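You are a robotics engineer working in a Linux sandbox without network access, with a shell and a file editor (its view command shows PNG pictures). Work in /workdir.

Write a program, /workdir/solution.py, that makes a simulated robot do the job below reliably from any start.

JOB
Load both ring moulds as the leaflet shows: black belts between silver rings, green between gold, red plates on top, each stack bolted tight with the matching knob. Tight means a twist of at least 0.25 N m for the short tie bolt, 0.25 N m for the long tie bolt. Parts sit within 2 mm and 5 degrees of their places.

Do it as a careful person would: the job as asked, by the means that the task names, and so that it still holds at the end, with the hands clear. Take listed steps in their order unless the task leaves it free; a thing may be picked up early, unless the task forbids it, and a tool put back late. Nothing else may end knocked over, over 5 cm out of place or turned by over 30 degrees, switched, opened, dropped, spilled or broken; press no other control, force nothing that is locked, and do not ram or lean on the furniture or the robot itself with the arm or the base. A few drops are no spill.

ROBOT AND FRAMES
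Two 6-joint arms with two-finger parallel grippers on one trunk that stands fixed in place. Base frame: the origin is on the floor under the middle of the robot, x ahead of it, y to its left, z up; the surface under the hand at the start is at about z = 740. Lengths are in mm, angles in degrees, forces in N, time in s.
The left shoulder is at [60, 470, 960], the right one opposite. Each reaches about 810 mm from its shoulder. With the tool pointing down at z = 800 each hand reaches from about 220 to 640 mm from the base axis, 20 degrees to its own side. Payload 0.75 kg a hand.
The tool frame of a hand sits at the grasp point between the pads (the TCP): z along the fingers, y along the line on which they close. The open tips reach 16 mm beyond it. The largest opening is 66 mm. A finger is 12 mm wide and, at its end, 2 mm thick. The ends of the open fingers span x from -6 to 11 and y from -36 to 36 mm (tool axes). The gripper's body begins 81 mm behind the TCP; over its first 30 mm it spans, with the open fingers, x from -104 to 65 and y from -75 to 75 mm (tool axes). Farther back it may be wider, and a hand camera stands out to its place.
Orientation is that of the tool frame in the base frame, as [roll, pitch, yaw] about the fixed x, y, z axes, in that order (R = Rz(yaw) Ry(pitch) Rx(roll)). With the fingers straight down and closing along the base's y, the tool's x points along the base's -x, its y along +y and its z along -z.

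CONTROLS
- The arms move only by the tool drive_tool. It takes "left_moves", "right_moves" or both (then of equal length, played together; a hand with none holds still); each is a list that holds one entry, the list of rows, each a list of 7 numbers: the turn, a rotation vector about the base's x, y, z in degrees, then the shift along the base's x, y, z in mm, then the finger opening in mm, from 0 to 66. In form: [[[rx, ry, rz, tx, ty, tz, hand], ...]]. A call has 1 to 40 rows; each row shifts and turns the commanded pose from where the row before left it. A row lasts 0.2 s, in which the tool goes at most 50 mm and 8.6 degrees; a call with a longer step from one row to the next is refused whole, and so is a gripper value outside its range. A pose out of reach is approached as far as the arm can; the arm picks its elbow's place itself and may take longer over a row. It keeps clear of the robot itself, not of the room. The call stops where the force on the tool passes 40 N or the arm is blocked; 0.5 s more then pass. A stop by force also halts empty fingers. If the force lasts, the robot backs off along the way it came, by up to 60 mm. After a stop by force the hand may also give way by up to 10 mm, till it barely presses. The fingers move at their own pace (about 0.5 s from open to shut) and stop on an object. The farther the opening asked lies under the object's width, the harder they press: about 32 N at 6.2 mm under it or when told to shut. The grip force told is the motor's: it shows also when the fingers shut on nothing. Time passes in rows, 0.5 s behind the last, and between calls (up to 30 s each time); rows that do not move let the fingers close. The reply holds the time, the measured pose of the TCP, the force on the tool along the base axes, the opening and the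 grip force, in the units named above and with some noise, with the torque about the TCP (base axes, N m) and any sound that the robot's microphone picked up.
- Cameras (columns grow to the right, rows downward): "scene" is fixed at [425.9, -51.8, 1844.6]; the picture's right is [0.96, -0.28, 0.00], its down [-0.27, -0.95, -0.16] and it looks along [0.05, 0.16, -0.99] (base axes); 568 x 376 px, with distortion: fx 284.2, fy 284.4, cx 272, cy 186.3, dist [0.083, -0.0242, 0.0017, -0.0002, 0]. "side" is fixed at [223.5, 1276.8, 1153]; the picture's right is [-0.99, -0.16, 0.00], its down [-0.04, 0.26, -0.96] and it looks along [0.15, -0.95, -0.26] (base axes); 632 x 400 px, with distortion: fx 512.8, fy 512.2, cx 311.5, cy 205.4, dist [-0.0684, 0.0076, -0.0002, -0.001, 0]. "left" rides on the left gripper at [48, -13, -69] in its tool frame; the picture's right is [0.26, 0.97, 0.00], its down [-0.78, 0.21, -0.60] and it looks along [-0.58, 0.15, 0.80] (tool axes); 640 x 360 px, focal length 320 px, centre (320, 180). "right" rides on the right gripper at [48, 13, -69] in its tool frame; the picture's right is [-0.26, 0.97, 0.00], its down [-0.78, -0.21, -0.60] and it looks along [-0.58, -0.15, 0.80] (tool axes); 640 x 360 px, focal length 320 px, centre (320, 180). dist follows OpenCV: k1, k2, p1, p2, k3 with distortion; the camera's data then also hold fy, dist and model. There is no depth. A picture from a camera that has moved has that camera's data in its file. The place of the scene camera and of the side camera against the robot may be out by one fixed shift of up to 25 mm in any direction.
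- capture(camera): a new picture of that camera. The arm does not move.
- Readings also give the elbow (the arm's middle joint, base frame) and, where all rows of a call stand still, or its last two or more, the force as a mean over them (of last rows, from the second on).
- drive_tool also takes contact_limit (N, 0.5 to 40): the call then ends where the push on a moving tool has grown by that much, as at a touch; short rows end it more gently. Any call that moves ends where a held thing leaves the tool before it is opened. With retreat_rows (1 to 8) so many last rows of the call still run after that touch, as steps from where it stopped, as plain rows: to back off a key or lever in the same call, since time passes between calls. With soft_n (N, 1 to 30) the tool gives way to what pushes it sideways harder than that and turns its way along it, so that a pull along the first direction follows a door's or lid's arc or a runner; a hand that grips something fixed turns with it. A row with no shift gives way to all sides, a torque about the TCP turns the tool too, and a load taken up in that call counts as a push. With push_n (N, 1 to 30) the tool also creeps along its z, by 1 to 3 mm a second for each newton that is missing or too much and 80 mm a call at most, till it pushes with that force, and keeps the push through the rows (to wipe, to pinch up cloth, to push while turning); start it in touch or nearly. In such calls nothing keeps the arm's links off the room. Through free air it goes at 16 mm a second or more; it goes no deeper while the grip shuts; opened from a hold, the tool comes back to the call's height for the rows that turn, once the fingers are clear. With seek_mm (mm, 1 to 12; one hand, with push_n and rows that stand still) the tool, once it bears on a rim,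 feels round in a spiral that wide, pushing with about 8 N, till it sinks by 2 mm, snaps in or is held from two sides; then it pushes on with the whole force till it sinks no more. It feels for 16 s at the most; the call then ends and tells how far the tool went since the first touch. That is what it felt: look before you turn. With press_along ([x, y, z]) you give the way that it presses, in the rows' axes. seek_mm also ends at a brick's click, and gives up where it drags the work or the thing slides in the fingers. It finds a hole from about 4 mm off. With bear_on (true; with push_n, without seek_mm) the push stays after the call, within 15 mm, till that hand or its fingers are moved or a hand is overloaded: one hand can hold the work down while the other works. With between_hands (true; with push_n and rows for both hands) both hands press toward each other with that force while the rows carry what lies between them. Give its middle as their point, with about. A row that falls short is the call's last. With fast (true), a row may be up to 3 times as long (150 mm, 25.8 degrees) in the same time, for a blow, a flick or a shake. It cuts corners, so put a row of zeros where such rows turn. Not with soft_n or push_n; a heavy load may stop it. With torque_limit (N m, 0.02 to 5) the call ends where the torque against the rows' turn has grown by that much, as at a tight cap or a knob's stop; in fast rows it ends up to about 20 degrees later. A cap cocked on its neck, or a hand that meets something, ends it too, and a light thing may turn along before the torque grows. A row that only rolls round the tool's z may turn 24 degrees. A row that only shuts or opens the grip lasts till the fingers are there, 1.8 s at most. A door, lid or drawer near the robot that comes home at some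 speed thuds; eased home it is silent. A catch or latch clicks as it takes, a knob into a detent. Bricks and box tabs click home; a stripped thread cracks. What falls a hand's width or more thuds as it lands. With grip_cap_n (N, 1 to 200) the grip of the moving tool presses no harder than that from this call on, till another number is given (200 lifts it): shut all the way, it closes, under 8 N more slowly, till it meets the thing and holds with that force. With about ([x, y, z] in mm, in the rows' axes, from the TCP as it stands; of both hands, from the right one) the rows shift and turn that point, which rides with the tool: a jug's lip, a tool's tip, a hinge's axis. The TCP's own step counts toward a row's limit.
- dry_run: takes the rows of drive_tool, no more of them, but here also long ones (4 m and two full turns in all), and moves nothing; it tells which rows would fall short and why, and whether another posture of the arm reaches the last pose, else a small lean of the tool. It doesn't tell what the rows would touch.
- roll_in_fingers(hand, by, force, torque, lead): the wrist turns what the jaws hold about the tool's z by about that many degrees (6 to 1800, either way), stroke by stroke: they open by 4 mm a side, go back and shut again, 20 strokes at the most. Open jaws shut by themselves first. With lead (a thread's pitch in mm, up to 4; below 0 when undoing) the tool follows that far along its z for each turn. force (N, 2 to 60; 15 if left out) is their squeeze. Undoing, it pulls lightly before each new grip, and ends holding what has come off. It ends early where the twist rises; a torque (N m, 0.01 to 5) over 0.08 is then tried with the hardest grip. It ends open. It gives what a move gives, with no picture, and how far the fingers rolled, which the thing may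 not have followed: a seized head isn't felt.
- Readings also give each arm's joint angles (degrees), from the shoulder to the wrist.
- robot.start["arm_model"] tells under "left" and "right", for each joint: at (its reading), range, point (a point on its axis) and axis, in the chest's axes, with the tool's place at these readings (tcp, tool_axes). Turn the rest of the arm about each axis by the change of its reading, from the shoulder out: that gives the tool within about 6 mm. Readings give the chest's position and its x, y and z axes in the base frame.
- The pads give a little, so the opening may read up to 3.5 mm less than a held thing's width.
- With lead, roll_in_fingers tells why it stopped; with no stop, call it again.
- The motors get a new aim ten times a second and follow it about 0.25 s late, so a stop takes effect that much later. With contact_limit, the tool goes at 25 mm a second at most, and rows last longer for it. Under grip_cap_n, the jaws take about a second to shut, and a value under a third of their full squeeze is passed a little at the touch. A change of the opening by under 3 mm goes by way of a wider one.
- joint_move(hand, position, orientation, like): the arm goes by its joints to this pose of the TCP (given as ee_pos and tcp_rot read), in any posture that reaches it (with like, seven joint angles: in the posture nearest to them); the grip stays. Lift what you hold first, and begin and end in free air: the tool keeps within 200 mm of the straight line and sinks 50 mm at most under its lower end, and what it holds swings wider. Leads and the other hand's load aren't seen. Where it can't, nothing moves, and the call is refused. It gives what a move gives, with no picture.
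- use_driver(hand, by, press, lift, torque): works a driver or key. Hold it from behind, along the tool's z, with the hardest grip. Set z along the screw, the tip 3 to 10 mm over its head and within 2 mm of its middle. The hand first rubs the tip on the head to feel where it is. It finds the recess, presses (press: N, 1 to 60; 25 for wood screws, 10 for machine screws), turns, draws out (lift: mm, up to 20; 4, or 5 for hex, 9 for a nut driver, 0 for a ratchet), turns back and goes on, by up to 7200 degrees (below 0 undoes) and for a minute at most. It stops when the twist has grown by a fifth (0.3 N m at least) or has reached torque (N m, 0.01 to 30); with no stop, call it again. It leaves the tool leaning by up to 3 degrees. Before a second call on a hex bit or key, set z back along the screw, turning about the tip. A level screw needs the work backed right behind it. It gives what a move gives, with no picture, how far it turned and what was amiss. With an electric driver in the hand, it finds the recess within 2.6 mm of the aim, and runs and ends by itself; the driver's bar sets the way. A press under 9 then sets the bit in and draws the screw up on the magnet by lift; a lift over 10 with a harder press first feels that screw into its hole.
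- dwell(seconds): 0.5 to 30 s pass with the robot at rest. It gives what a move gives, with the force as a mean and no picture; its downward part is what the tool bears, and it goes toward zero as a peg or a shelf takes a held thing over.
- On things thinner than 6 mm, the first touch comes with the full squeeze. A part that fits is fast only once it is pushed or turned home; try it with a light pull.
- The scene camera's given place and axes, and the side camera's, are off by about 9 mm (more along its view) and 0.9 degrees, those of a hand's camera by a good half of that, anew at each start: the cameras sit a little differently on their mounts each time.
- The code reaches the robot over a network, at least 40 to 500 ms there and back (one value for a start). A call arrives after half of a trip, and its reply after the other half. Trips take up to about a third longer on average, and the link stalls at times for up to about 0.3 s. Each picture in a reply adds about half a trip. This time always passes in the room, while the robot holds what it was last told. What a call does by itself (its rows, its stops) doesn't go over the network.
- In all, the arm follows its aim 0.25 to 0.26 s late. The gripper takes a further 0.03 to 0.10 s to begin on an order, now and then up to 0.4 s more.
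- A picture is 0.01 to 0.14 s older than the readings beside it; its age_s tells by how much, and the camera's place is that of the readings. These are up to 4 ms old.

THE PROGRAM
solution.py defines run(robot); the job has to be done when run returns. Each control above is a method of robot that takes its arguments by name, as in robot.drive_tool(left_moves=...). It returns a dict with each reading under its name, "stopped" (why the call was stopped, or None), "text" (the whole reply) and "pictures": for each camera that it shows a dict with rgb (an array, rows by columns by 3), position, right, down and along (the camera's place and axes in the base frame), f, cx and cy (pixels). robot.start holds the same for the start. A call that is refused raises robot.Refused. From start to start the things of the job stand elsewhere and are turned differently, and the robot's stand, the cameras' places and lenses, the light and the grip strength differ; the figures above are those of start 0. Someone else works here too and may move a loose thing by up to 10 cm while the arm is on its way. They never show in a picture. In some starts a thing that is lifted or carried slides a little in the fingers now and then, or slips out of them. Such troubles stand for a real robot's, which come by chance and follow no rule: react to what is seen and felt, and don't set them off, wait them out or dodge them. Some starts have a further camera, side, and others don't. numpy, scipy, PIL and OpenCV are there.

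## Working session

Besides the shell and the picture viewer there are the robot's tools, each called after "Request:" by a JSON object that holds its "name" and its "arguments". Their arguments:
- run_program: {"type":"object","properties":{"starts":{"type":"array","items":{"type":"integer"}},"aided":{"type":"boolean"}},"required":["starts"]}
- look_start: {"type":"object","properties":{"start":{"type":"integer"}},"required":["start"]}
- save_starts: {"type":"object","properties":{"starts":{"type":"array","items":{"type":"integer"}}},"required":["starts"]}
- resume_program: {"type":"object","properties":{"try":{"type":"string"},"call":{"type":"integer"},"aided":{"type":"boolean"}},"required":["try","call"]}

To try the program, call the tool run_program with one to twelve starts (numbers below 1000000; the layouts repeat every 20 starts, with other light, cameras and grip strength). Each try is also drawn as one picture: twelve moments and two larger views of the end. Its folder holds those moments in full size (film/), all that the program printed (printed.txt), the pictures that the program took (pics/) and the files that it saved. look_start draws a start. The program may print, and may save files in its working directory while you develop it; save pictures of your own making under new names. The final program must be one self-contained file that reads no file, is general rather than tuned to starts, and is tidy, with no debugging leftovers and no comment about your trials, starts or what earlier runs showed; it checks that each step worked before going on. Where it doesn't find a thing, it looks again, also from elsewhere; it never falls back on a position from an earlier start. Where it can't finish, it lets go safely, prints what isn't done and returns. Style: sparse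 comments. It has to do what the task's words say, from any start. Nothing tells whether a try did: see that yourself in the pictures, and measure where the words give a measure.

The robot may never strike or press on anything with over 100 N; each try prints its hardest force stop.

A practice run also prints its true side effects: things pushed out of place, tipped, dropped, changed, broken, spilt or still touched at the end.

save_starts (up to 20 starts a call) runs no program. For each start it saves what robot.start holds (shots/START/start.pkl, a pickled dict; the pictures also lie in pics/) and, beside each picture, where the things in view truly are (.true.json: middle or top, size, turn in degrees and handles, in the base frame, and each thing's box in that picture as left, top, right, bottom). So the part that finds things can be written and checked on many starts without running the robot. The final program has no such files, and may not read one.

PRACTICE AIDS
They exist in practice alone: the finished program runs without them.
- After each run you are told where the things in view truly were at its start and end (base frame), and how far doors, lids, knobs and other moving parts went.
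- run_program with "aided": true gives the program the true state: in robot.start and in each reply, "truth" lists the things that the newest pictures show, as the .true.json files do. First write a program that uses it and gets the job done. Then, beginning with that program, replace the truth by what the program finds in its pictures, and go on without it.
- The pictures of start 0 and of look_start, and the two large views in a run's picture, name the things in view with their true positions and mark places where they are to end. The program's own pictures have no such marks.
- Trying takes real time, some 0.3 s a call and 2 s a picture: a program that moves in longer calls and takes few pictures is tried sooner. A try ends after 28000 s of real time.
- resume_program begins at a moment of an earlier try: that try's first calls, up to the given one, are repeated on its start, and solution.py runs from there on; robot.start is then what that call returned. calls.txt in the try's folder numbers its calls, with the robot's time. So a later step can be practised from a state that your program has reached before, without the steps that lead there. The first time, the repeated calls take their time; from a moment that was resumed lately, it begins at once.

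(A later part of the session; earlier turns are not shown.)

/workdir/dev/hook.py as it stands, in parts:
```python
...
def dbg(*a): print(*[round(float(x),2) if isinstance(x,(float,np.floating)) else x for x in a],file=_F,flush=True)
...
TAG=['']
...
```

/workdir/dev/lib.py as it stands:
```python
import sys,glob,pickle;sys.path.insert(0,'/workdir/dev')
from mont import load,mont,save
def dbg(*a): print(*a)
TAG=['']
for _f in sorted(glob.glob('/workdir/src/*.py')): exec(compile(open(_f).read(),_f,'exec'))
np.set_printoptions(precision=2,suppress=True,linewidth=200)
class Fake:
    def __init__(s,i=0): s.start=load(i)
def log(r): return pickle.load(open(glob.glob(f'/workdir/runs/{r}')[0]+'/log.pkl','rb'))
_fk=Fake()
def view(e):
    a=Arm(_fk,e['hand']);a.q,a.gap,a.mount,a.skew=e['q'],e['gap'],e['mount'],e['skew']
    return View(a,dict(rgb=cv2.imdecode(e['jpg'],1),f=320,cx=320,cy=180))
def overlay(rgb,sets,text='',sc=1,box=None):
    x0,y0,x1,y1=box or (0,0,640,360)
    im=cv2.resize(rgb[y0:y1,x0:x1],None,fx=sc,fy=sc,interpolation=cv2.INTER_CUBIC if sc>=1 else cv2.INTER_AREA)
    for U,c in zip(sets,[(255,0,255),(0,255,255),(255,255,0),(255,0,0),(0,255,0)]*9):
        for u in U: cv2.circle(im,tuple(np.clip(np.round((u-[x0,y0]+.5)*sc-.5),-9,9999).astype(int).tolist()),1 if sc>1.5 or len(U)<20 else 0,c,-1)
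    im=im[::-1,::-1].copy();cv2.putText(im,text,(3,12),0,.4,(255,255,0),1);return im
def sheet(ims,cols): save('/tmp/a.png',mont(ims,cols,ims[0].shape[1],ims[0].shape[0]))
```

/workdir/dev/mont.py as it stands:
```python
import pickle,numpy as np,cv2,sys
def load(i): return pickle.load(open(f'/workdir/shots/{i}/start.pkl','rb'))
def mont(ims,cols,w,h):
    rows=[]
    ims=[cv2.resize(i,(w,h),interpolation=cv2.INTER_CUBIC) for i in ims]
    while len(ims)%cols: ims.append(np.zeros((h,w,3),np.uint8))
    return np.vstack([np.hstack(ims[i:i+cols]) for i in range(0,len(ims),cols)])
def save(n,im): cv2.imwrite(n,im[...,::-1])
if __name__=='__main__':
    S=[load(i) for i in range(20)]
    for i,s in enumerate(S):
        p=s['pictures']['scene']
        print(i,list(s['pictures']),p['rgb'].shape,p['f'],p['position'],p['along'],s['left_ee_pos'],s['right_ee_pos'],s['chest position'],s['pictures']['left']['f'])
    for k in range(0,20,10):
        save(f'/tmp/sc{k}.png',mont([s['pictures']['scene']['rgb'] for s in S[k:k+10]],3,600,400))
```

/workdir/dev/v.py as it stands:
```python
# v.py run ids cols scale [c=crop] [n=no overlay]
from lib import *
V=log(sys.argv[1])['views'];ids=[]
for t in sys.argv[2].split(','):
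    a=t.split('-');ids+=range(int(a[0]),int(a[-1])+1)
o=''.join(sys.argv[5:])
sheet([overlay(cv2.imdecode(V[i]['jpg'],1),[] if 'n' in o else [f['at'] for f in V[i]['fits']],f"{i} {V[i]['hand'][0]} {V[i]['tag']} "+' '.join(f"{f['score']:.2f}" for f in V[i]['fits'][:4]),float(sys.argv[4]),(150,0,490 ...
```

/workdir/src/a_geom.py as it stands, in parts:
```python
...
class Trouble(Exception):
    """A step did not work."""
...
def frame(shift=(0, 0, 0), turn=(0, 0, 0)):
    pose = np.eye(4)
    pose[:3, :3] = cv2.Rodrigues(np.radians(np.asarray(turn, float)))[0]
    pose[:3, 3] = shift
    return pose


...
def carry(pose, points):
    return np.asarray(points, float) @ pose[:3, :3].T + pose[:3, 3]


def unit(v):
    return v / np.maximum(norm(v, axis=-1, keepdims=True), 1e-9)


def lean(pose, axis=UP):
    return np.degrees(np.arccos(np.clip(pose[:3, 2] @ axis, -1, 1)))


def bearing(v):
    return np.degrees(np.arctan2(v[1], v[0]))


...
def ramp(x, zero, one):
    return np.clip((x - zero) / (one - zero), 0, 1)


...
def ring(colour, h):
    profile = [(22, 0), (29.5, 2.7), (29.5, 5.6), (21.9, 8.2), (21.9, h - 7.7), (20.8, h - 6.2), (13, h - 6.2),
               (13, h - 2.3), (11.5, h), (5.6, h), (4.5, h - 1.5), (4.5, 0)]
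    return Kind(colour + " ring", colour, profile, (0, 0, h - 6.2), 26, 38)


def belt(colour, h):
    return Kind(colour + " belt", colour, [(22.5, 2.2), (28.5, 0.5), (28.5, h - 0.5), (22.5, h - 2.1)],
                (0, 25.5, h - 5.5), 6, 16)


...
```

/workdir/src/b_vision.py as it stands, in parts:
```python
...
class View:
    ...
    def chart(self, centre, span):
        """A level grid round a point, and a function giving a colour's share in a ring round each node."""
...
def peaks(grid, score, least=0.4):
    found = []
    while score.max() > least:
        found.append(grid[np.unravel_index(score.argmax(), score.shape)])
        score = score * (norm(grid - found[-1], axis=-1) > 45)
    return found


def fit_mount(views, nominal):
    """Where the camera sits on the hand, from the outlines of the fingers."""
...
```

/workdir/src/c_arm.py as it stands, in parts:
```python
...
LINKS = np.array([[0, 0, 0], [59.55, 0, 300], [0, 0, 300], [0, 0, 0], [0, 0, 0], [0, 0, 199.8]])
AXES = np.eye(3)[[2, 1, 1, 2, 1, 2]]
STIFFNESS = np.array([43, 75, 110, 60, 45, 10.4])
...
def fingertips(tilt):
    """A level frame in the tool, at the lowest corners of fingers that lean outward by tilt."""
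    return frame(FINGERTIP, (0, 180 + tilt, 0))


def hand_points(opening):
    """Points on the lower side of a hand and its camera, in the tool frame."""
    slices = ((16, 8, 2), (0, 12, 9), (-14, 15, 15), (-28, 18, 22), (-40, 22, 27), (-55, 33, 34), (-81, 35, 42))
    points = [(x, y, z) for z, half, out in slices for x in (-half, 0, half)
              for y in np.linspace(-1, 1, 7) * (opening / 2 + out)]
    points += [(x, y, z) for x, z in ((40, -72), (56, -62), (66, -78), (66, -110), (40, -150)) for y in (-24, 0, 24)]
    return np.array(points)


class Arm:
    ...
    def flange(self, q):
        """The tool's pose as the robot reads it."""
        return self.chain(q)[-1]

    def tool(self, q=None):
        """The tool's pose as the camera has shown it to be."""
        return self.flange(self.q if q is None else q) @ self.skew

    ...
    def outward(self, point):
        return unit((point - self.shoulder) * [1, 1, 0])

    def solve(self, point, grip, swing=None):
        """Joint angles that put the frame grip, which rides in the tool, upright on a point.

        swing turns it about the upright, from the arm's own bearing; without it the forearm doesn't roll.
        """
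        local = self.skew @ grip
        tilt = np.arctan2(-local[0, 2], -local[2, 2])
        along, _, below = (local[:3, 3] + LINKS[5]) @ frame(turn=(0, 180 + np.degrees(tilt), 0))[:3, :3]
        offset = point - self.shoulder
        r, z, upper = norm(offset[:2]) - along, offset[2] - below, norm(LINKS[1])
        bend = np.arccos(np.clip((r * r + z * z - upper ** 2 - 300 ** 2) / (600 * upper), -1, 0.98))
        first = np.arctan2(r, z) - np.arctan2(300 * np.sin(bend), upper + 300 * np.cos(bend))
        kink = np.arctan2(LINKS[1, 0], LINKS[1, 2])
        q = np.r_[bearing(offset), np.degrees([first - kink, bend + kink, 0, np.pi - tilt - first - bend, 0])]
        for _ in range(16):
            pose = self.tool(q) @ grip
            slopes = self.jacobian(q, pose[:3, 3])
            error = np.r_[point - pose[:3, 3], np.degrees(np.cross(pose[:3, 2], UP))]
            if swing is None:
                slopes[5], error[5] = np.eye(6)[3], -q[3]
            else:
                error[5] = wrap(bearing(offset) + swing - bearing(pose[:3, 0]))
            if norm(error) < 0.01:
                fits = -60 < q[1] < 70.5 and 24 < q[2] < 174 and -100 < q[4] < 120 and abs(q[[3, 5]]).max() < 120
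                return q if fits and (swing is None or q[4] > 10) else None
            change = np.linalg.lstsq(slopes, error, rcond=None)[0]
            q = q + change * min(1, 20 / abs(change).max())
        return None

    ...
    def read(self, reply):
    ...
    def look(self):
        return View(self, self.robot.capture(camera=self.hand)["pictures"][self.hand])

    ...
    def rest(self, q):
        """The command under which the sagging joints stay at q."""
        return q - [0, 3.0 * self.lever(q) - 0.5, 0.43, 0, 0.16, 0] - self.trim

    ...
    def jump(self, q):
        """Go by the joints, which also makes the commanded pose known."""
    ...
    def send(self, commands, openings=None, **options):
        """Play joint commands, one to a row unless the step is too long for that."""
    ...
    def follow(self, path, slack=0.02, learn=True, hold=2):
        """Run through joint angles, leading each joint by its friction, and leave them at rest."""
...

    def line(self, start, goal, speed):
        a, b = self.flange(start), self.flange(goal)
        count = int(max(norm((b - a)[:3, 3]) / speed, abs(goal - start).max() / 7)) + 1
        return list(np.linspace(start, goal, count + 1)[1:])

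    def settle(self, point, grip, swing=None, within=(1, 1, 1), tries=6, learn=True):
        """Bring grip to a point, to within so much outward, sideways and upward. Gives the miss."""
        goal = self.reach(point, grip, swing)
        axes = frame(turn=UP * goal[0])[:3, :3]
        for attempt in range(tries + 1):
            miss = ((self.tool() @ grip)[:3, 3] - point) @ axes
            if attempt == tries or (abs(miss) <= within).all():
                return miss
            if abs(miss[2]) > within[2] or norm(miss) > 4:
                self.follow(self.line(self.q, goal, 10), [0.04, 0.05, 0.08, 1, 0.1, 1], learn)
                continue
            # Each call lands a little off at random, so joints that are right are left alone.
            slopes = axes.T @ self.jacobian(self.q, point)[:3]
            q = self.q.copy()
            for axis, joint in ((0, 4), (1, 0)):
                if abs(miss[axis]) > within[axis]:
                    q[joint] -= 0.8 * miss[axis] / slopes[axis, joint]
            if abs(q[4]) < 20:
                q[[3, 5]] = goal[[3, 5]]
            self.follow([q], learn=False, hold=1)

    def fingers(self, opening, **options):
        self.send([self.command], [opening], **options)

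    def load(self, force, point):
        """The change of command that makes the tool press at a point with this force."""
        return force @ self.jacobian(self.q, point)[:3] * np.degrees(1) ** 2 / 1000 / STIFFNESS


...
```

```bash
cd /workdir; python3 - <<'EOF'
s=open('src/c_arm.py').read()
a=s.index("        r, z, upper = norm(offset");b=s.index("        for _ in range(16):")
s=s[:a]+"        q = joints([bearing(offset), norm(offset[:2]) - along, offset[2] - below, 0, np.degrees(tilt), 0])\n"+s[b:]
s=s.replace('''def hand_points''','''def polar(q):
    """Bearing, reach and height of the wrist from the shoulder, then forearm roll, tilt and spin."""
    upper, fore = np.radians([q[1] + KINK, q[1] + q[2]])
    return np.array([q[0], UPPER_ARM * np.sin(upper) + FOREARM * np.sin(fore),
                     UPPER_ARM * np.cos(upper) + FOREARM * np.cos(fore), q[3], 180 - q[1] - q[2] - q[4], q[5]])


def joints(u):
    """The inverse of polar; a wrist that is too far out is drawn in."""
    turn, r, z, roll, tilt, spin = u
    r = min(r, np.sqrt(603 ** 2 - z * z))
    bend = np.arccos(np.clip((r * r + z * z - UPPER_ARM ** 2 - FOREARM ** 2) / (2 * UPPER_ARM * FOREARM), -1, 1))
    upper = np.arctan2(r, z) - np.arctan2(FOREARM * np.sin(bend), UPPER_ARM + FOREARM * np.cos(bend))
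    upper, bend = np.degrees([upper, bend])
    return np.array([turn, upper - KINK, bend + KINK, roll, 180 - tilt - upper - bend, spin])


def line(start, goal, speed):
    """Joint angles on the way from one posture to another, at so many millimetres a row."""
    a, b = polar(start), polar(goal)
    count = int(max(norm((b - a)[:3] * [(a[1] + 120) / 57, 1, 1]) / speed, abs(b - a)[3:].max() / 7)) + 1
    return [joints(u) for u in np.linspace(a, b, count + 1)[1:]]


def raised(q, by):
    return joints(polar(q) + [0, 0, by, 0, 0, 0])


def hand_points''')
s=s.replace('AXES = np.eye','UPPER_ARM, FOREARM, KINK = norm(LINKS[1]), norm(LINKS[2]), bearing(LINKS[1, [2, 0]])\nAXES = np.eye')
a=s.index("    def line(self");b=s.index("    def settle(")
s=s[:a]+s[b:]
s=s.replace("self.line(","line(")
open('src/c_arm.py','w').write(s)
EOF
cat > src/d_job.py <<'EOF'
# ---------------------------------------------------------------- the job

@dataclass(eq=False)
class Mould:
    ring: Kind
    belt: Kind
    knob_height: float
    foot: np.ndarray = None
    socket: np.ndarray = None
    arm: Arm = None
    tilt: float = 0
    top: np.ndarray = None
    top_kind: Kind = None


@dataclass(eq=False)
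class Part:
    kind: Kind
    place: np.ndarray


FOOT = TABLE + 8


class Job:
    def __init__(self, robot):
        self.robot = robot
        self.arms = [Arm(robot, "left"), Arm(robot, "right")]
        self.moulds = [Mould(SILVER, BLACK, 71), Mould(GOLD, GREEN, 93)]
        self.parts = []
        self.busy = None

    # ---- moving about

    def posts(self):
        """Tall things, as (place, radius, top)."""
        found = []
        for m in self.moulds:
            if m.top is not None:
                found.append((m.top[:3, 3], 30, m.top[2, 3] + m.top_kind.height))
            if m.socket is not None:
                found.append((m.socket, 20, TABLE + m.knob_height))
        return found

    @staticmethod
    def overlap(points, posts, margin):
        """How far points would have to rise to be over all posts."""
        return max((top - points[norm((points - place)[:, :2], axis=1) < radius + margin, 2].min(initial=1e4)
                    for place, radius, top in posts), default=-1e4)

    def travel(self, arm, goal, load=np.empty((0, 3)), speed=40):
        """Go to a posture, no higher than it takes to pass over things."""
        if self.busy not in (None, arm):
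            self.park(self.busy)
        self.busy = arm
        shape = np.vstack([hand_points(max(arm.gap, arm.opening)), load])
        track = [arm.q, *line(arm.q, goal, speed / 3)]
        level = np.array([polar(q)[2] for q in track])
        clouds = [carry(arm.tool(q), shape) for q in track]
        need = level + [max(0, TABLE + 34 - c[:, 2].min(), self.overlap(c, self.posts(), 25) + 12) for c in clouds]
        need = np.minimum(np.maximum.accumulate(need), np.maximum.accumulate(need[::-1])[::-1])
        keep = [*range(0, len(track) - 1, 3), len(track) - 1]
        corners = [raised(track[i], need[max(i - 3, 0):i + 4].max() - level[i]) for i in keep]
        path = line(arm.q, corners[0], 15) + corners[:1] if need[:4].max() > level[0] + 15 else []
        for a, b in zip(corners, corners[1:]):
            path += line(a, b, speed + 5)
        if need[-4:].max() > level[-1] + 1:
            path += line(corners[-1], goal, 20)
        arm.follow(path, hold=3)

    def park(self, arm):
        self.travel(arm, joints([0, 300, 130, 0, 25, 0]))
        self.busy = None

    def vantage(self, arm, point, tilt, back, swing=None):
        """The posture that shows a point just under the fingertips, so far beyond them."""
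        grip = fingertips(tilt)
        grip[:3, 3] += unit(grip[:3, 3] - arm.mount[:3, 3]) * [1, 0, 1] * back
        return arm.reach(point, grip, swing)

    # ---- finding things

    def survey(self, arm):
        views = []
        arm.opening = 66
        for turn, reach, tilt in ((-5, 290, -15), (30, 290, -15), (62, 290, -15), (50, 450, -10), (32, 450, -10),
                                  (14, 450, -10), (-4, 450, -10)):
            self.travel(arm, joints([-arm.side * turn, reach, 225, 0, tilt, 0]))
            views.append(arm.look())
        return views

    @staticmethod
    def middle(view, z):
        eye, axis = view.camera[:3, 3], view.camera[:3, 2]
        return eye + axis * (z - eye[2]) / axis[2]

    def note(self, views):
        seen = []
        for view in views:
            for kind in LOOSE:
                seen += [(norm(p - view.camera[:3, 3]), Part(kind, p))
                         for p in view.spot(kind, self.middle(view, TABLE), 320)]
        parts = []
        for _, part in sorted(seen, key=lambda s: s[0]):
            taken = [p.place for p in parts] + [place for place, _, _ in self.posts()]
            if all(norm((part.place - place)[:2]) > 45 for place in taken):
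                parts.append(part)
        return parts

    def find_fixtures(self, views):
        for mould in self.moulds:
            feet, knobs = [], []
            for view in views:
                eye = view.camera[:3, 3]
                feet += [(norm(p - eye), p) for p in view.spot(mould.ring, self.middle(view, FOOT), 320, "black")]
                grid, share = view.chart(self.middle(view, TABLE + mould.knob_height - 5), 260)
                colour = mould.belt.colour
                score = share(colour, 0, 14, 0.9) * (1 - share(colour, 24, 30)) * ramp(share("table", 24, 34), 0.3, 0.6)
                knobs += [(norm(p - eye), p) for p in peaks(grid, score, 0.6)]
            dbg('feet', feet, '\nknobs', knobs)
            if not feet or not knobs:
                raise Trouble(f"the {mould.ring.colour} mould or its bolt is not to be seen")
            if mould.arm is None:
                mould.foot = min(feet, key=lambda s: s[0])[1]
                mould.top, mould.top_kind = frame(mould.foot), mould.ring
            mould.socket = min(knobs, key=lambda s: s[0])[1]

    def calibrate(self, arm, mould):
        """Learn how the tool truly lies against its readings, by looking at a mould from several sides."""
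        sights, x = [], np.r_[np.zeros(6), mould.foot]

        def errors(v):
            rows = [v[:6] / [3, 3, 3, 5, 5, 5], (v[6:] - mould.foot) / [60, 60, 1]]
            for q, local, distance in sights:
                pose = arm.flange(q) @ frame(v[:3], v[3:6]) @ arm.mount @ local
                rows += [(pose[:3, 3] - v[6:]) * 250 / distance, np.degrees(pose[:2, 2]) * 250 / distance]
            return np.concatenate(rows)

        for back, tilt, swing, aside in ((190, 15, 0, 0), (120, 20, 0, 0), (110, 25, 0, 35), (110, 25, 0, -35),
                                         (100, 30, 25, 0), (100, 30, -25, 0), (90, 40, 0, 0), (60, 32, 0, 0)):
            point = x[6:] + UP * 22 + np.cross(UP, arm.outward(x[6:])) * aside
            try:
                goal = self.vantage(arm, point, tilt, back, swing or None)
            except Trouble:
                continue
            self.travel(arm, goal)
            view = arm.look()
            guesses = view.spot(mould.ring, x[6:], 60, "black") if len(sights) < 2 else []
            pose, score = view.fit(mould.ring, [frame(p) for p in guesses or [x[6:]]], (10, 10, 10), 6)
            if score > 0.3:
                local = inv(view.camera) @ pose
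                sights.append((view.q, local, local[2, 3]))
                x = least_squares(errors, x, loss="soft_l1").x
                arm.skew, mould.top = frame(x[:3], x[3:6]), frame(x[6:])
                dbg('cal', x)
        dbg(errors(x)[9:].reshape(-1, 5))
        if len(sights) < 4:
            raise Trouble(f"the {arm.hand} camera does not make out the {mould.ring.colour} mould")
        mould.arm, mould.foot = arm, x[6:]
        for mould.tilt in range(24, 50, 2):
            q = arm.solve(mould.foot + UP * 10, fingertips(mould.tilt))
            if q is not None and q[1] < 68.5 and q[2] > np.interp(mould.tilt, [26, 42], [52, 33]):
                break

    def prepare(self):
        for arm in self.arms:
            arm.jump(joints([0, 290, 225, 0, -15, 0]))
        views = []
        for arm in self.arms:
            own = self.survey(arm)
            arm.mount = fit_mount(own, arm.mount)
            views += own
        for view in views:
            view.place()
        self.find_fixtures(views)
        for arm, mould in zip(self.arms, sorted(self.moulds, key=lambda m: -m.foot[1])):
            self.calibrate(arm, mould)
            mould.top, _ = self.inspect(mould, mould.ring, mould.foot).fit(mould.ring, [mould.top])
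            dbg('mould', mould.foot, mould.tilt, norm((mould.foot - arm.shoulder)[:2]))
        for view in views:
            view.place()
        self.find_fixtures(views)
        self.parts = self.note(views)
        dbg(len(self.parts), [(p.kind.colour, p.place[:2]) for p in self.parts])

    def inspect(self, mould, kind, place):
        arm = mould.arm
        arm.opening = 66
        self.travel(arm, self.vantage(arm, place + UP * (kind.height + 2), mould.tilt, 25))
        return arm.look()

    def overview(self, arm, point):
        arm.opening = 66
        out = min(max(norm((point - arm.shoulder)[:2]) - 95, 200), 560)
        self.travel(arm, joints([bearing(point - arm.shoulder), out, 170, 0, -3, 0]))
        return arm.look()

    def find_again(self, arm, part):
        """A part is not where it was: look round that place, then over the whole table."""
        self.parts.remove(part)
        fresh = self.note([self.overview(arm, part.place)])
        new = [p for p in fresh if all(p.kind is not old.kind or norm(p.place - old.place) > 25 for old in self.parts)]
        self.parts += new
        if not any(p.kind is part.kind for p in new):
            self.parts = self.note([view for each in self.arms for view in self.survey(each)])

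    # ---- handling loose parts

    def grasp_plan(self, arm, part, tilt):
        """(cost, grip, swing) of the best way to take a part at this tilt; grip is the part's frame in the tool."""
        others = self.posts() + [(p.place, 26, TABLE + p.kind.height) for p in self.parts if p is not part]
        best = (np.inf, None, None)
        for sign in (arm.side, -arm.side) if part.kind.grip_at[1] else (1,):
            grip = fingertips(tilt) @ frame(np.multiply(part.kind.grip_at, [-1, -sign, -1]))
            for swing in (None, 20, -20, 35, -35):
                q = arm.solve(part.place, grip, swing)
                if q is not None:
                    cloud = carry(arm.tool(q), hand_points(part.kind.opening))
                    touch = sum(20 * (self.overlap(cloud, others, m) > -m / 2) for m in (0, 4, 8, 12))
                    cost = touch + abs(swing or 0) / 4 + max(0, 40 - q[2]) + (sign != arm.side)
                    best = min(best, (cost, grip, swing), key=lambda plan: plan[0])
                if best[0] < 5:
                    return best
        return best

    def pick(self, arm, part, tilt):
        """Take a part off the table. Gives its frame in the tool."""
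        kind = part.kind
        TAG[0] = 'pick ' + kind.colour
        _, grip, swing = self.grasp_plan(arm, part, tilt)
        dbg(arm.hand, 'pick', kind.name, part.place, 'tilt', tilt, 'cost', _, swing, 't', arm.reply['clock'])
        arm.opening = 66
        self.travel(arm, self.vantage(arm, part.place + UP * 12, tilt, 55, swing))
        view = arm.look()
        guesses = [frame(p) for p in view.spot(kind, part.place, 24)[:1]]
        pose, score = view.fit(kind, guesses, (9, 9, 7)) if guesses else (None, 0)
        if score < 0.3:
            raise Missing(arm, part)
        part.place = pose[:3, 3]
        clear = kind.height - kind.grip_at[2] + 6
        arm.follow(line(arm.q, arm.reach(part.place + UP * clear, grip, swing), 15))
        pose, score = arm.look().fit(kind, [frame(part.place)], (4, 4, 3))
        if score < 0.3:
            raise Missing(arm, part)
        part.place = pose[:3, 3]
        arm.fingers(kind.opening)
        arm.settle(part.place + UP * 0.6, grip, swing, (1.2, 1.5, 0.8))
        arm.look()
        arm.fingers(0 if kind.width < 50 else 52)
        dbg('   gap', arm.gap, 'grip', (inv(grip) @ inv(arm.tool()) @ frame(part.place))[:3, 3])
        if not kind.width - 6 < arm.gap < kind.width + 2 or arm.gap < 1.5:
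            arm.fingers(kind.opening)
            raise Missing(arm, part)
        return grip

    def bring(self, arm, kind, grip, target):
        """Carry a part to over its target, and see how it lies in the fingers."""
        angles = np.linspace(0, 2 * np.pi, 12, endpoint=False)
        rim = carry(grip, np.c_[30 * np.cos(angles), 30 * np.sin(angles), 0 * angles])
        self.travel(arm, arm.reach(target + UP * 18, grip), rim, 30)
        view = arm.look()
        pose, score = view.fit(kind, [arm.tool() @ grip], give=6)
        held = inv(arm.tool()) @ pose
        dbg('   held', (inv(grip) @ held)[:3, 3], np.degrees((inv(grip) @ held)[:2, 2]), 'gap', arm.gap)
        if lean(held, grip[:3, 2]) < 3:
            held[:3, :3] = grip[:3, :3]
        return held

    def let_go(self, arm, kind):
        arm.command_rest = arm.rest(arm.q)
        arm.send([arm.command_rest] * 3, [arm.opening, kind.opening, kind.opening])
        arm.follow(line(arm.q, raised(arm.q, 18), 9), hold=0, learn=False)

    def free_spot(self, giver, taker):
        wanted = (giver.shoulder + taker.shoulder) / 2 * [1, 0.5, 0] + [350, 0, TABLE]
        grid, share = self.overview(giver, wanted).chart(wanted, 200)
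        reach = np.maximum(*[norm((grid - arm.shoulder)[..., :2], axis=-1) for arm in (giver, taker)])
        cost = np.maximum(reach, 560) + 3000 * np.maximum(0, 0.99 - share("table", 0, 48, 1))
        for place, _, _ in self.posts():
            cost += 3 * np.maximum(0, 115 - norm((grid - place)[..., :2], axis=-1))
        dbg('free', cost.min(), grid[np.unravel_index(cost.argmin(), cost.shape)])
        return grid[np.unravel_index(cost.argmin(), cost.shape)]

    def hand_on(self, part, taker):
        """Set a part down where the arm that needs it can take it."""
        tilts = range(16, 50, 2)
        giver = min(self.arms, key=lambda arm: norm(part.place - arm.shoulder))
        TAG[0] = 'free'
        spot = self.free_spot(giver, taker)
        tilt = min(tilts, key=lambda t: self.grasp_plan(giver, part, t)[0] + abs(t - 24) / 2
                   + 1e3 * (giver.solve(spot + 15 * giver.outward(spot), fingertips(t)) is None))
        grip = self.pick(giver, part, tilt)
        TAG[0] = 'relay'
        grip = self.bring(giver, part.kind, grip, spot)
        giver.follow(line(giver.q, giver.reach(spot - UP * 4, grip), 8), learn=False)
        self.let_go(giver, part.kind)
        part.place = spot

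    def fetch(self, mould, kind):
        arm = mould.arm
        for _ in range(8):
            parts = [p for p in self.parts if p.kind is kind]
            if not parts:
                self.parts = self.note([view for each in self.arms for view in self.survey(each)])
                continue
            costs = [min(self.grasp_plan(arm, p, mould.tilt)[0], 100) + norm(p.place - [400, 0, TABLE]) / 100 for p in parts]
            part = parts[np.argmin(costs)]
            try:
                if min(costs) > 30:
                    self.hand_on(part, arm)
                grip = self.pick(arm, part, mould.tilt)
                self.parts.remove(part)
                return grip
            except Missing as missing:
                dbg('MISSING')
                self.find_again(missing.arm, part)
        raise Trouble(f"no {kind.name} could be taken")

    def stack(self, mould, kind):
        arm = mould.arm
        target = mould.top[:3, 3] + UP * (5.8 if kind.soft else mould.ring.height - 6.2)
        grip = self.fetch(mould, kind)
        TAG[0] = 'place ' + kind.colour
        if kind.soft:
            above = target + UP * (4.6 if kind.width < 50 else kind.height - 5.5)
            grip = self.bring(arm, kind, grip, above)
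            arm.settle(above + UP * 0.8, grip, None, (0.6, 0.6, 1.2), 8)
        else:
            grip = self.bring(arm, kind, grip, target)
            arm.settle(target + UP * 9, grip, None, (1.5, 1.5, 2.5), 3)
            arm.settle(target - UP, grip, None, (2, 2, 2), 3, learn=False)
        arm.look().fit(kind, [arm.tool() @ grip], give=6)
        self.let_go(arm, kind)
        TAG[0] = 'check ' + kind.colour
        if kind.soft:
            view = self.inspect(mould, mould.ring, mould.top[:3, 3])
            mould.top, _ = view.fit(mould.ring, [frame(mould.top[:3, 3])], (3, 3, 2), behind=[(kind, frame(target))])
            view.fit(kind, [mould.top @ frame(UP * 5.8)], (4, 4, 5), 6, behind=[(mould.ring, mould.top)])
        else:
            mould.top, _ = self.inspect(mould, kind, target).fit(kind, [frame(target)], (5, 5, 6), 5)
            mould.top_kind = kind


class Missing(Trouble):
    def __init__(self, arm, part):
        super().__init__(f"the {part.kind.name} is not where it was")
        self.arm = arm


def run(robot):
    job = Job(robot)
    job.prepare()
    for level in range(4):
        if level == 2:
            for k in (BLACK, GREEN):
                k.grip_at, k.width, k.opening = (0, 0, 1.5), 57, 66
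        for mould in job.moulds:
            job.stack(mould, mould.belt)
        for mould in job.moulds:
            job.stack(mould, mould.ring if level < 3 else PLATE)
    for mould in job.moulds:
        TAG[0] = 'bolt'
        for tilt, back in ((5, 120), (10, 50), (30, 90), (30, 40), (50, 100)):
            job.travel(mould.arm, job.vantage(mould.arm, mould.socket - UP * back * 0.2, tilt, back))
            mould.arm.look()
EOF
cat > dev/build.sh <<'EOF'
cd /workdir; cat src/*.py $1 dev/hook.py > solution.py; python3 -c "import ast;ast.parse(open('solution.py').read())"
EOF
cat > /tmp/e1.py <<'EOF'

def run(robot):
    job = Job(robot)
    job.prepare()
    for mould in job.moulds:
        TAG[0] = 'bolt'
        for tilt, back in ((5, 120), (15, 60), (30, 90), (30, 40), (50, 100)):
          try:
            job.travel(mould.arm, job.vantage(mould.arm, mould.socket - UP * back * 0.2, tilt, back))
            mould.arm.look()
          except Trouble as e: dbg(e)
EOF
sh dev/build.sh /tmp/e1.py
cat > dev/mock.py <<'EOF'
# crude stand-in robot: only for catching coding errors before a real run
import sys,os,runpy;sys.path.insert(0,'/workdir/dev')
from mont import load
os.makedirs('/tmp/mock',exist_ok=True);os.chdir('/tmp/mock')
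class R:
    start=load(0);Refused=KeyboardInterrupt
    def __getattr__(s,k): return lambda **a: dict(s.start,stopped=None)
runpy.run_path('/workdir/solution.py')['run'](R())
EOF
time python3 dev/mock.py 2>&1 | tail -5
```

```text
    self.find_fixtures(views)
    ~~~~~~~~~~~~~~~~~~^^^^^^^
  File "/workdir/solution.py", line 667, in find_fixtures
    raise Trouble(f"the {mould.ring.colour} mould or its bolt is not to be seen")
<run_path>.Trouble: the gold mould or its bolt is not to be seen
real	0m4.893s
user	0m4.877s
sys	0m0.394s
```

Request:
{"name": "run_program", "arguments": {"starts": [0,9], "aided": true}}

```text
start 0: the program crashed; ended at 115 s after 67 calls; force stops 0; side effects: none; picture: runs/014_start0/film.png
truly, at the start (base frame, mm): narrow raw belt middle [371.0, 432.0, 744.0], turned -168.0 degrees; narrow mould ring middle [372.0, -79.0, 749.0], turned -73.0 degrees; narrow raw belt middle [673.0, -210.0, 744.0], turned -69.0 degrees; narrow mould ring middle [509.0, -252.0, 749.0], turned -96.0 degrees; narrow raw belt middle [389.0, 242.0, 744.0], turned -64.0 degrees; narrow mould ring middle [604.0, -126.0, 749.0], turned -89.0 degrees; narrow raw belt middle [396.0, 141.0, 744.0], turned -94.0 degrees; closing plate middle [493.0, 315.0, 749.0], turned -106.0 degrees; wide raw belt middle [576.0, 205.0, 746.0], turned -96.0 degrees; wide mould ring middle [520.0, -349.0, 752.0], turned -69.0 degrees; wide raw belt middle [503.0, 433.0, 746.0], turned -84.0 degrees; wide mould ring middle [376.0, -223.0, 752.0], turned -91.0 degrees; wide raw belt middle [417.0, -326.0, 746.0], turned -72.0 degrees; wide mould ring middle [503.0, -121.0, 752.0], turned -118.0 degrees; wide raw belt middle [584.0, 294.0, 746.0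], turned -92.0 degrees; closing plate middle [386.0, 336.0, 749.0], turned -64.0 degrees
truly, at the end (base frame, mm): narrow raw belt middle [371.0, 432.0, 744.0], turned -168.0 degrees; narrow mould ring middle [372.0, -79.0, 749.0], turned -73.0 degrees; narrow raw belt middle [673.0, -210.0, 744.0], turned -69.0 degrees; narrow mould ring middle [509.0, -252.0, 749.0], turned -96.0 degrees; narrow raw belt middle [389.0, 242.0, 744.0], turned -64.0 degrees; narrow mould ring middle [604.0, -126.0, 749.0], turned -89.0 degrees; narrow raw belt middle [396.0, 141.0, 744.0], turned -94.0 degrees; closing plate middle [493.0, 315.0, 749.0], turned -106.0 degrees; wide raw belt middle [576.0, 205.0, 746.0], turned -96.0 degrees; wide mould ring middle [520.0, -349.0, 752.0], turned -69.0 degrees; wide raw belt middle [503.0, 433.0, 746.0], turned -84.0 degrees; wide mould ring middle [376.0, -223.0, 752.0], turned -91.0 degrees; wide raw belt middle [417.0, -326.0, 746.0], turned -72.0 degrees; wide mould ring middle [503.0, -121.0, 752.0], turned -118.0 degrees; wide raw belt middle [584.0, 294.0, 746.0], turned -92.0 degrees; closing plate middle [386.0, 336.0, 749.0], turned -64.0 degrees
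Traceback (most recent call last):
  File "solution.py", line 948, in run
    try: _run(robot)
         ~~~~^^^^^^^
  File "solution.py", line 914, in run
    job.prepare()
    ~~~~~~~~~~~^^
  File "solution.py", line 722, in prepare
    self.calibrate(arm, mould)
    ~~~~~~~~~~~~~~^^^^^^^^^^^^
  File "solution.py", line 703, in calibrate
    raise Trouble(f"the {arm.hand} camera does not make out the {mould.ring.colour} mould")
<run_path>.Trouble: the right camera does not make out the silver mould

start 9: the program crashed; ended at 42 s after 31 calls; force stops 0; side effects: none; picture: runs/014_start9/film.png
truly, at the start (base frame, mm): narrow raw belt middle [413.0, 351.0, 744.0], turned -106.0 degrees; narrow mould ring middle [507.0, -173.0, 749.0], turned -98.0 degrees; narrow raw belt middle [597.0, -227.0, 744.0], turned -93.0 degrees; narrow mould ring middle [489.0, -255.0, 749.0], turned -95.0 degrees; narrow raw belt middle [421.0, 170.0, 744.0], turned -98.0 degrees; narrow mould ring middle [684.0, -179.0, 749.0], turned 124.0 degrees; narrow raw belt middle [551.0, 185.0, 744.0], turned -92.0 degrees; closing plate middle [554.0, 271.0, 749.0], turned -78.0 degrees; wide raw belt middle [682.0, 145.0, 746.0], turned -103.0 degrees; wide mould ring middle [558.0, -404.0, 752.0], turned -109.0 degrees; wide raw belt middle [554.0, 363.0, 746.0], turned -99.0 degrees; wide mould ring middle [401.0, -273.0, 752.0], turned -93.0 degrees; wide raw belt middle [453.0, -382.0, 746.0], turned -105.0 degrees; wide mould ring middle [474.0, -75.0, 752.0], turned -108.0 degrees; wide raw belt middle [672.0, 232.0, 746.0], turned -74.0 degrees; closing plate middle [458.0, 263.0, 749.0], turned 179.0 degrees
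truly, at the end (base frame, mm): narrow raw belt middle [413.0, 351.0, 744.0], turned -106.0 degrees; narrow mould ring middle [507.0, -173.0, 749.0], turned -98.0 degrees; narrow raw belt middle [597.0, -227.0, 744.0], turned -93.0 degrees; narrow mould ring middle [489.0, -255.0, 749.0], turned -95.0 degrees; narrow raw belt middle [421.0, 170.0, 744.0], turned -98.0 degrees; narrow mould ring middle [684.0, -179.0, 749.0], turned 124.0 degrees; narrow raw belt middle [551.0, 185.0, 744.0], turned -92.0 degrees; closing plate middle [554.0, 271.0, 749.0], turned -78.0 degrees; wide raw belt middle [682.0, 145.0, 746.0], turned -103.0 degrees; wide mould ring middle [558.0, -404.0, 752.0], turned -109.0 degrees; wide raw belt middle [554.0, 363.0, 746.0], turned -99.0 degrees; wide mould ring middle [401.0, -273.0, 752.0], turned -93.0 degrees; wide raw belt middle [453.0, -382.0, 746.0], turned -105.0 degrees; wide mould ring middle [474.0, -75.0, 752.0], turned -108.0 degrees; wide raw belt middle [672.0, 232.0, 746.0], turned -74.0 degrees; closing plate middle [458.0, 263.0, 749.0], turned 179.0 degrees
Traceback (most recent call last):
  File "solution.py", line 948, in run
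    try: _run(robot)
         ~~~~^^^^^^^
  File "solution.py", line 914, in run
    job.prepare()
    ~~~~~~~~~~~^^
  File "solution.py", line 720, in prepare
    self.find_fixtures(views)
    ~~~~~~~~~~~~~~~~~~^^^^^^^
  File "solution.py", line 667, in find_fixtures
    raise Trouble(f"the {mould.ring.colour} mould or its bolt is not to be seen")
<run_path>.Trouble: the gold mould or its bolt is not to be seen
```

```bash
cd /workdir
sed 's/np.float64//g;s/array//g' runs/014_start0/dbg.txt | sed -E 's/([0-9]\.[0-9])[0-9]{3,}/\1/g' | cut -c1-700
```

```text
feet [((422.6), ([569.6,  91.2, 748. ])), ((404.0), ([567. ,  94.1, 748. ])), ((360.2), ([ 325.3, -625.7,  748. ])), ((503.0), ([555.5, 124.9, 748. ]))] 
knobs [((428.5), ([608.5, 425.6, 806. ])), ((382.1), ([548.5, 437.6, 806. ])), ((414.5), ([555.4, 404.6, 806. ])), ((357.4), ([287.4, 588.6, 806. ])), ((255.5), ([297.9, 168. , 806. ])), ((460.6), ([803.2, 449.6, 806. ])), ((396.5), ([ 529.8, -317.3,  806. ])), ((435.5), ([469.8, -93.3, 806. ]))]
feet [((499.1), ([541.5, 749.4, 748. ])), ((461.6), ([573.6, -26.8, 748. ])), ((462.1), ([571. , -17.9, 748. ])), ((441.9), ([549.5,   6.9, 748. ]))] 
knobs [((324.7), ([ 588.7, -307.3,  828. ])), ((295.6), ([ 598.2, -310.8,  828. ]))]
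   v14 gold ring [549.3 -16.9 767.1] d [-10.2  10.3  19.1] lean [-3.4  2.2] sc 0.68
cal [  0.8   0.    8.5   0.4   4.7  -0.4 539.3  -8.8 748.3]
   v15 gold ring [537.7 -13.2 752.4] d [-1.7  1.6  4.1] lean [ 0.3 -0.6] sc 0.69
cal [  4.2  -0.3  10.7   1.7   3.8   2.1 533.5 -15.4 748.6]
   v16 gold ring [533.3 -15.8 750.7] d [-0.2 -0.4  2.1] lean [-0.   0.1] sc 0.69
cal [  9.2  -0.4   9.6   1.8   3.8   2.5 529.6 -12.2 748.7]
   v17 gold ring [529.4 -13.5 748.7] d [-0.2 -1.2  0.1] lean [-0.1 -0.4] sc 0.7
cal [ 11.4  -0.5   8.5   1.7   3.8   2.2 527.9 -10.9 748.7]
   v18 gold ring [515.6 -19.5 746.5] d [-12.3  -8.6  -2.2] lean [0.9 0.5] sc 0.18
   v19 gold ring [536.5  -1.1 743.7] d [ 8.5  9.8 -5. ] lean [-1.4 -2.3] sc 0.74
cal [ -5.7   1.7  18.2   1.7   3.3   1.2 545.1 -23.2 748.1]
   v20 gold ring [543.9 -26.4 755.4] d [-1.3 -3.2  7.2] lean [ 0.4 -0.1] sc 0.8
cal [  0.3   1.   15.2   2.    3.2   1.8 538.9 -20.2 748.6]
   v21 gold ring [538.9 -21.4 750.7] d [-0.  -1.1  2.2] lean [0.1 0.3] sc 0.81
cal [  2.7   0.7  13.9   2.1   3.1   2.1 536.7 -19.2 749.2]
[[-0.3  1.8 -2.1 -0.1  1.1]
 [ 0.4  0.2 -0.2 -0.5  1.1]
 [-0.1  1.   0.8 -0.5  1.1]
 [-1.3 -1.  -0.5 -0.3  0.5]
 [ 5.9  9.8 -5.4 -1.7 -1.9]
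 [-0.5 -3.   5.2  0.1 -0.1]
 [ 0.1 -0.9  2.1  0.   0.6]]
   v22 gold ring [538.1 -19.3 749.8] d [ 1.4 -0.   0.7] lean [-0.3  0.5] sc 0.81
mould [536.7 -19.2 749.2] 30 683.06
   v23 silver ring [ 321.  -630.2  742.3] d [-4.4 -4.5 -5.7] lean [-0.7  0.1] sc 0.11
   v24 silver ring [ 319.9 -633.5  739.4] d [-5.4 -7.8 -8.6] lean [-0.1  1.7] sc 0.09
   v25 silver ring [ 316.7 -629.1  741.2] d [-8.7 -3.4 -6.8] lean [0.8 0.1] sc 0.05
   v26 silver ring [ 318.  -636.5  737.3] d [ -7.3 -10.8 -10.7] lean [-0.1  1.4] sc 0.07
   v27 silver ring [ 313.3 -633.1  762.3] d [-12.   -7.4  14.3] lean [-0.  -0.1] sc 0.05
   v28 silver ring [ 317.  -616.9  743.9] d [-8.4  8.8 -4.1] lean [-1.   0.1] sc 0.08
   v29 silver ring [ 316.9 -632.4  749.2] d [-8.4 -6.7  1.2] lean [-0.   0.1] sc 0.06
   v30 silver ring [ 314.9 -634.8  740. ] d [-10.4  -9.1  -8. ] lean [1.1 1. ] sc 0.07
[]
cpu 6.87
```

```bash
cd /workdir/dev; python3 v.py 014_start9 0-13 5 .6; cp /tmp/a.png /tmp/b.png; python3 v.py 014_start0 14-22 3 .8
```

```text
(no output)
```

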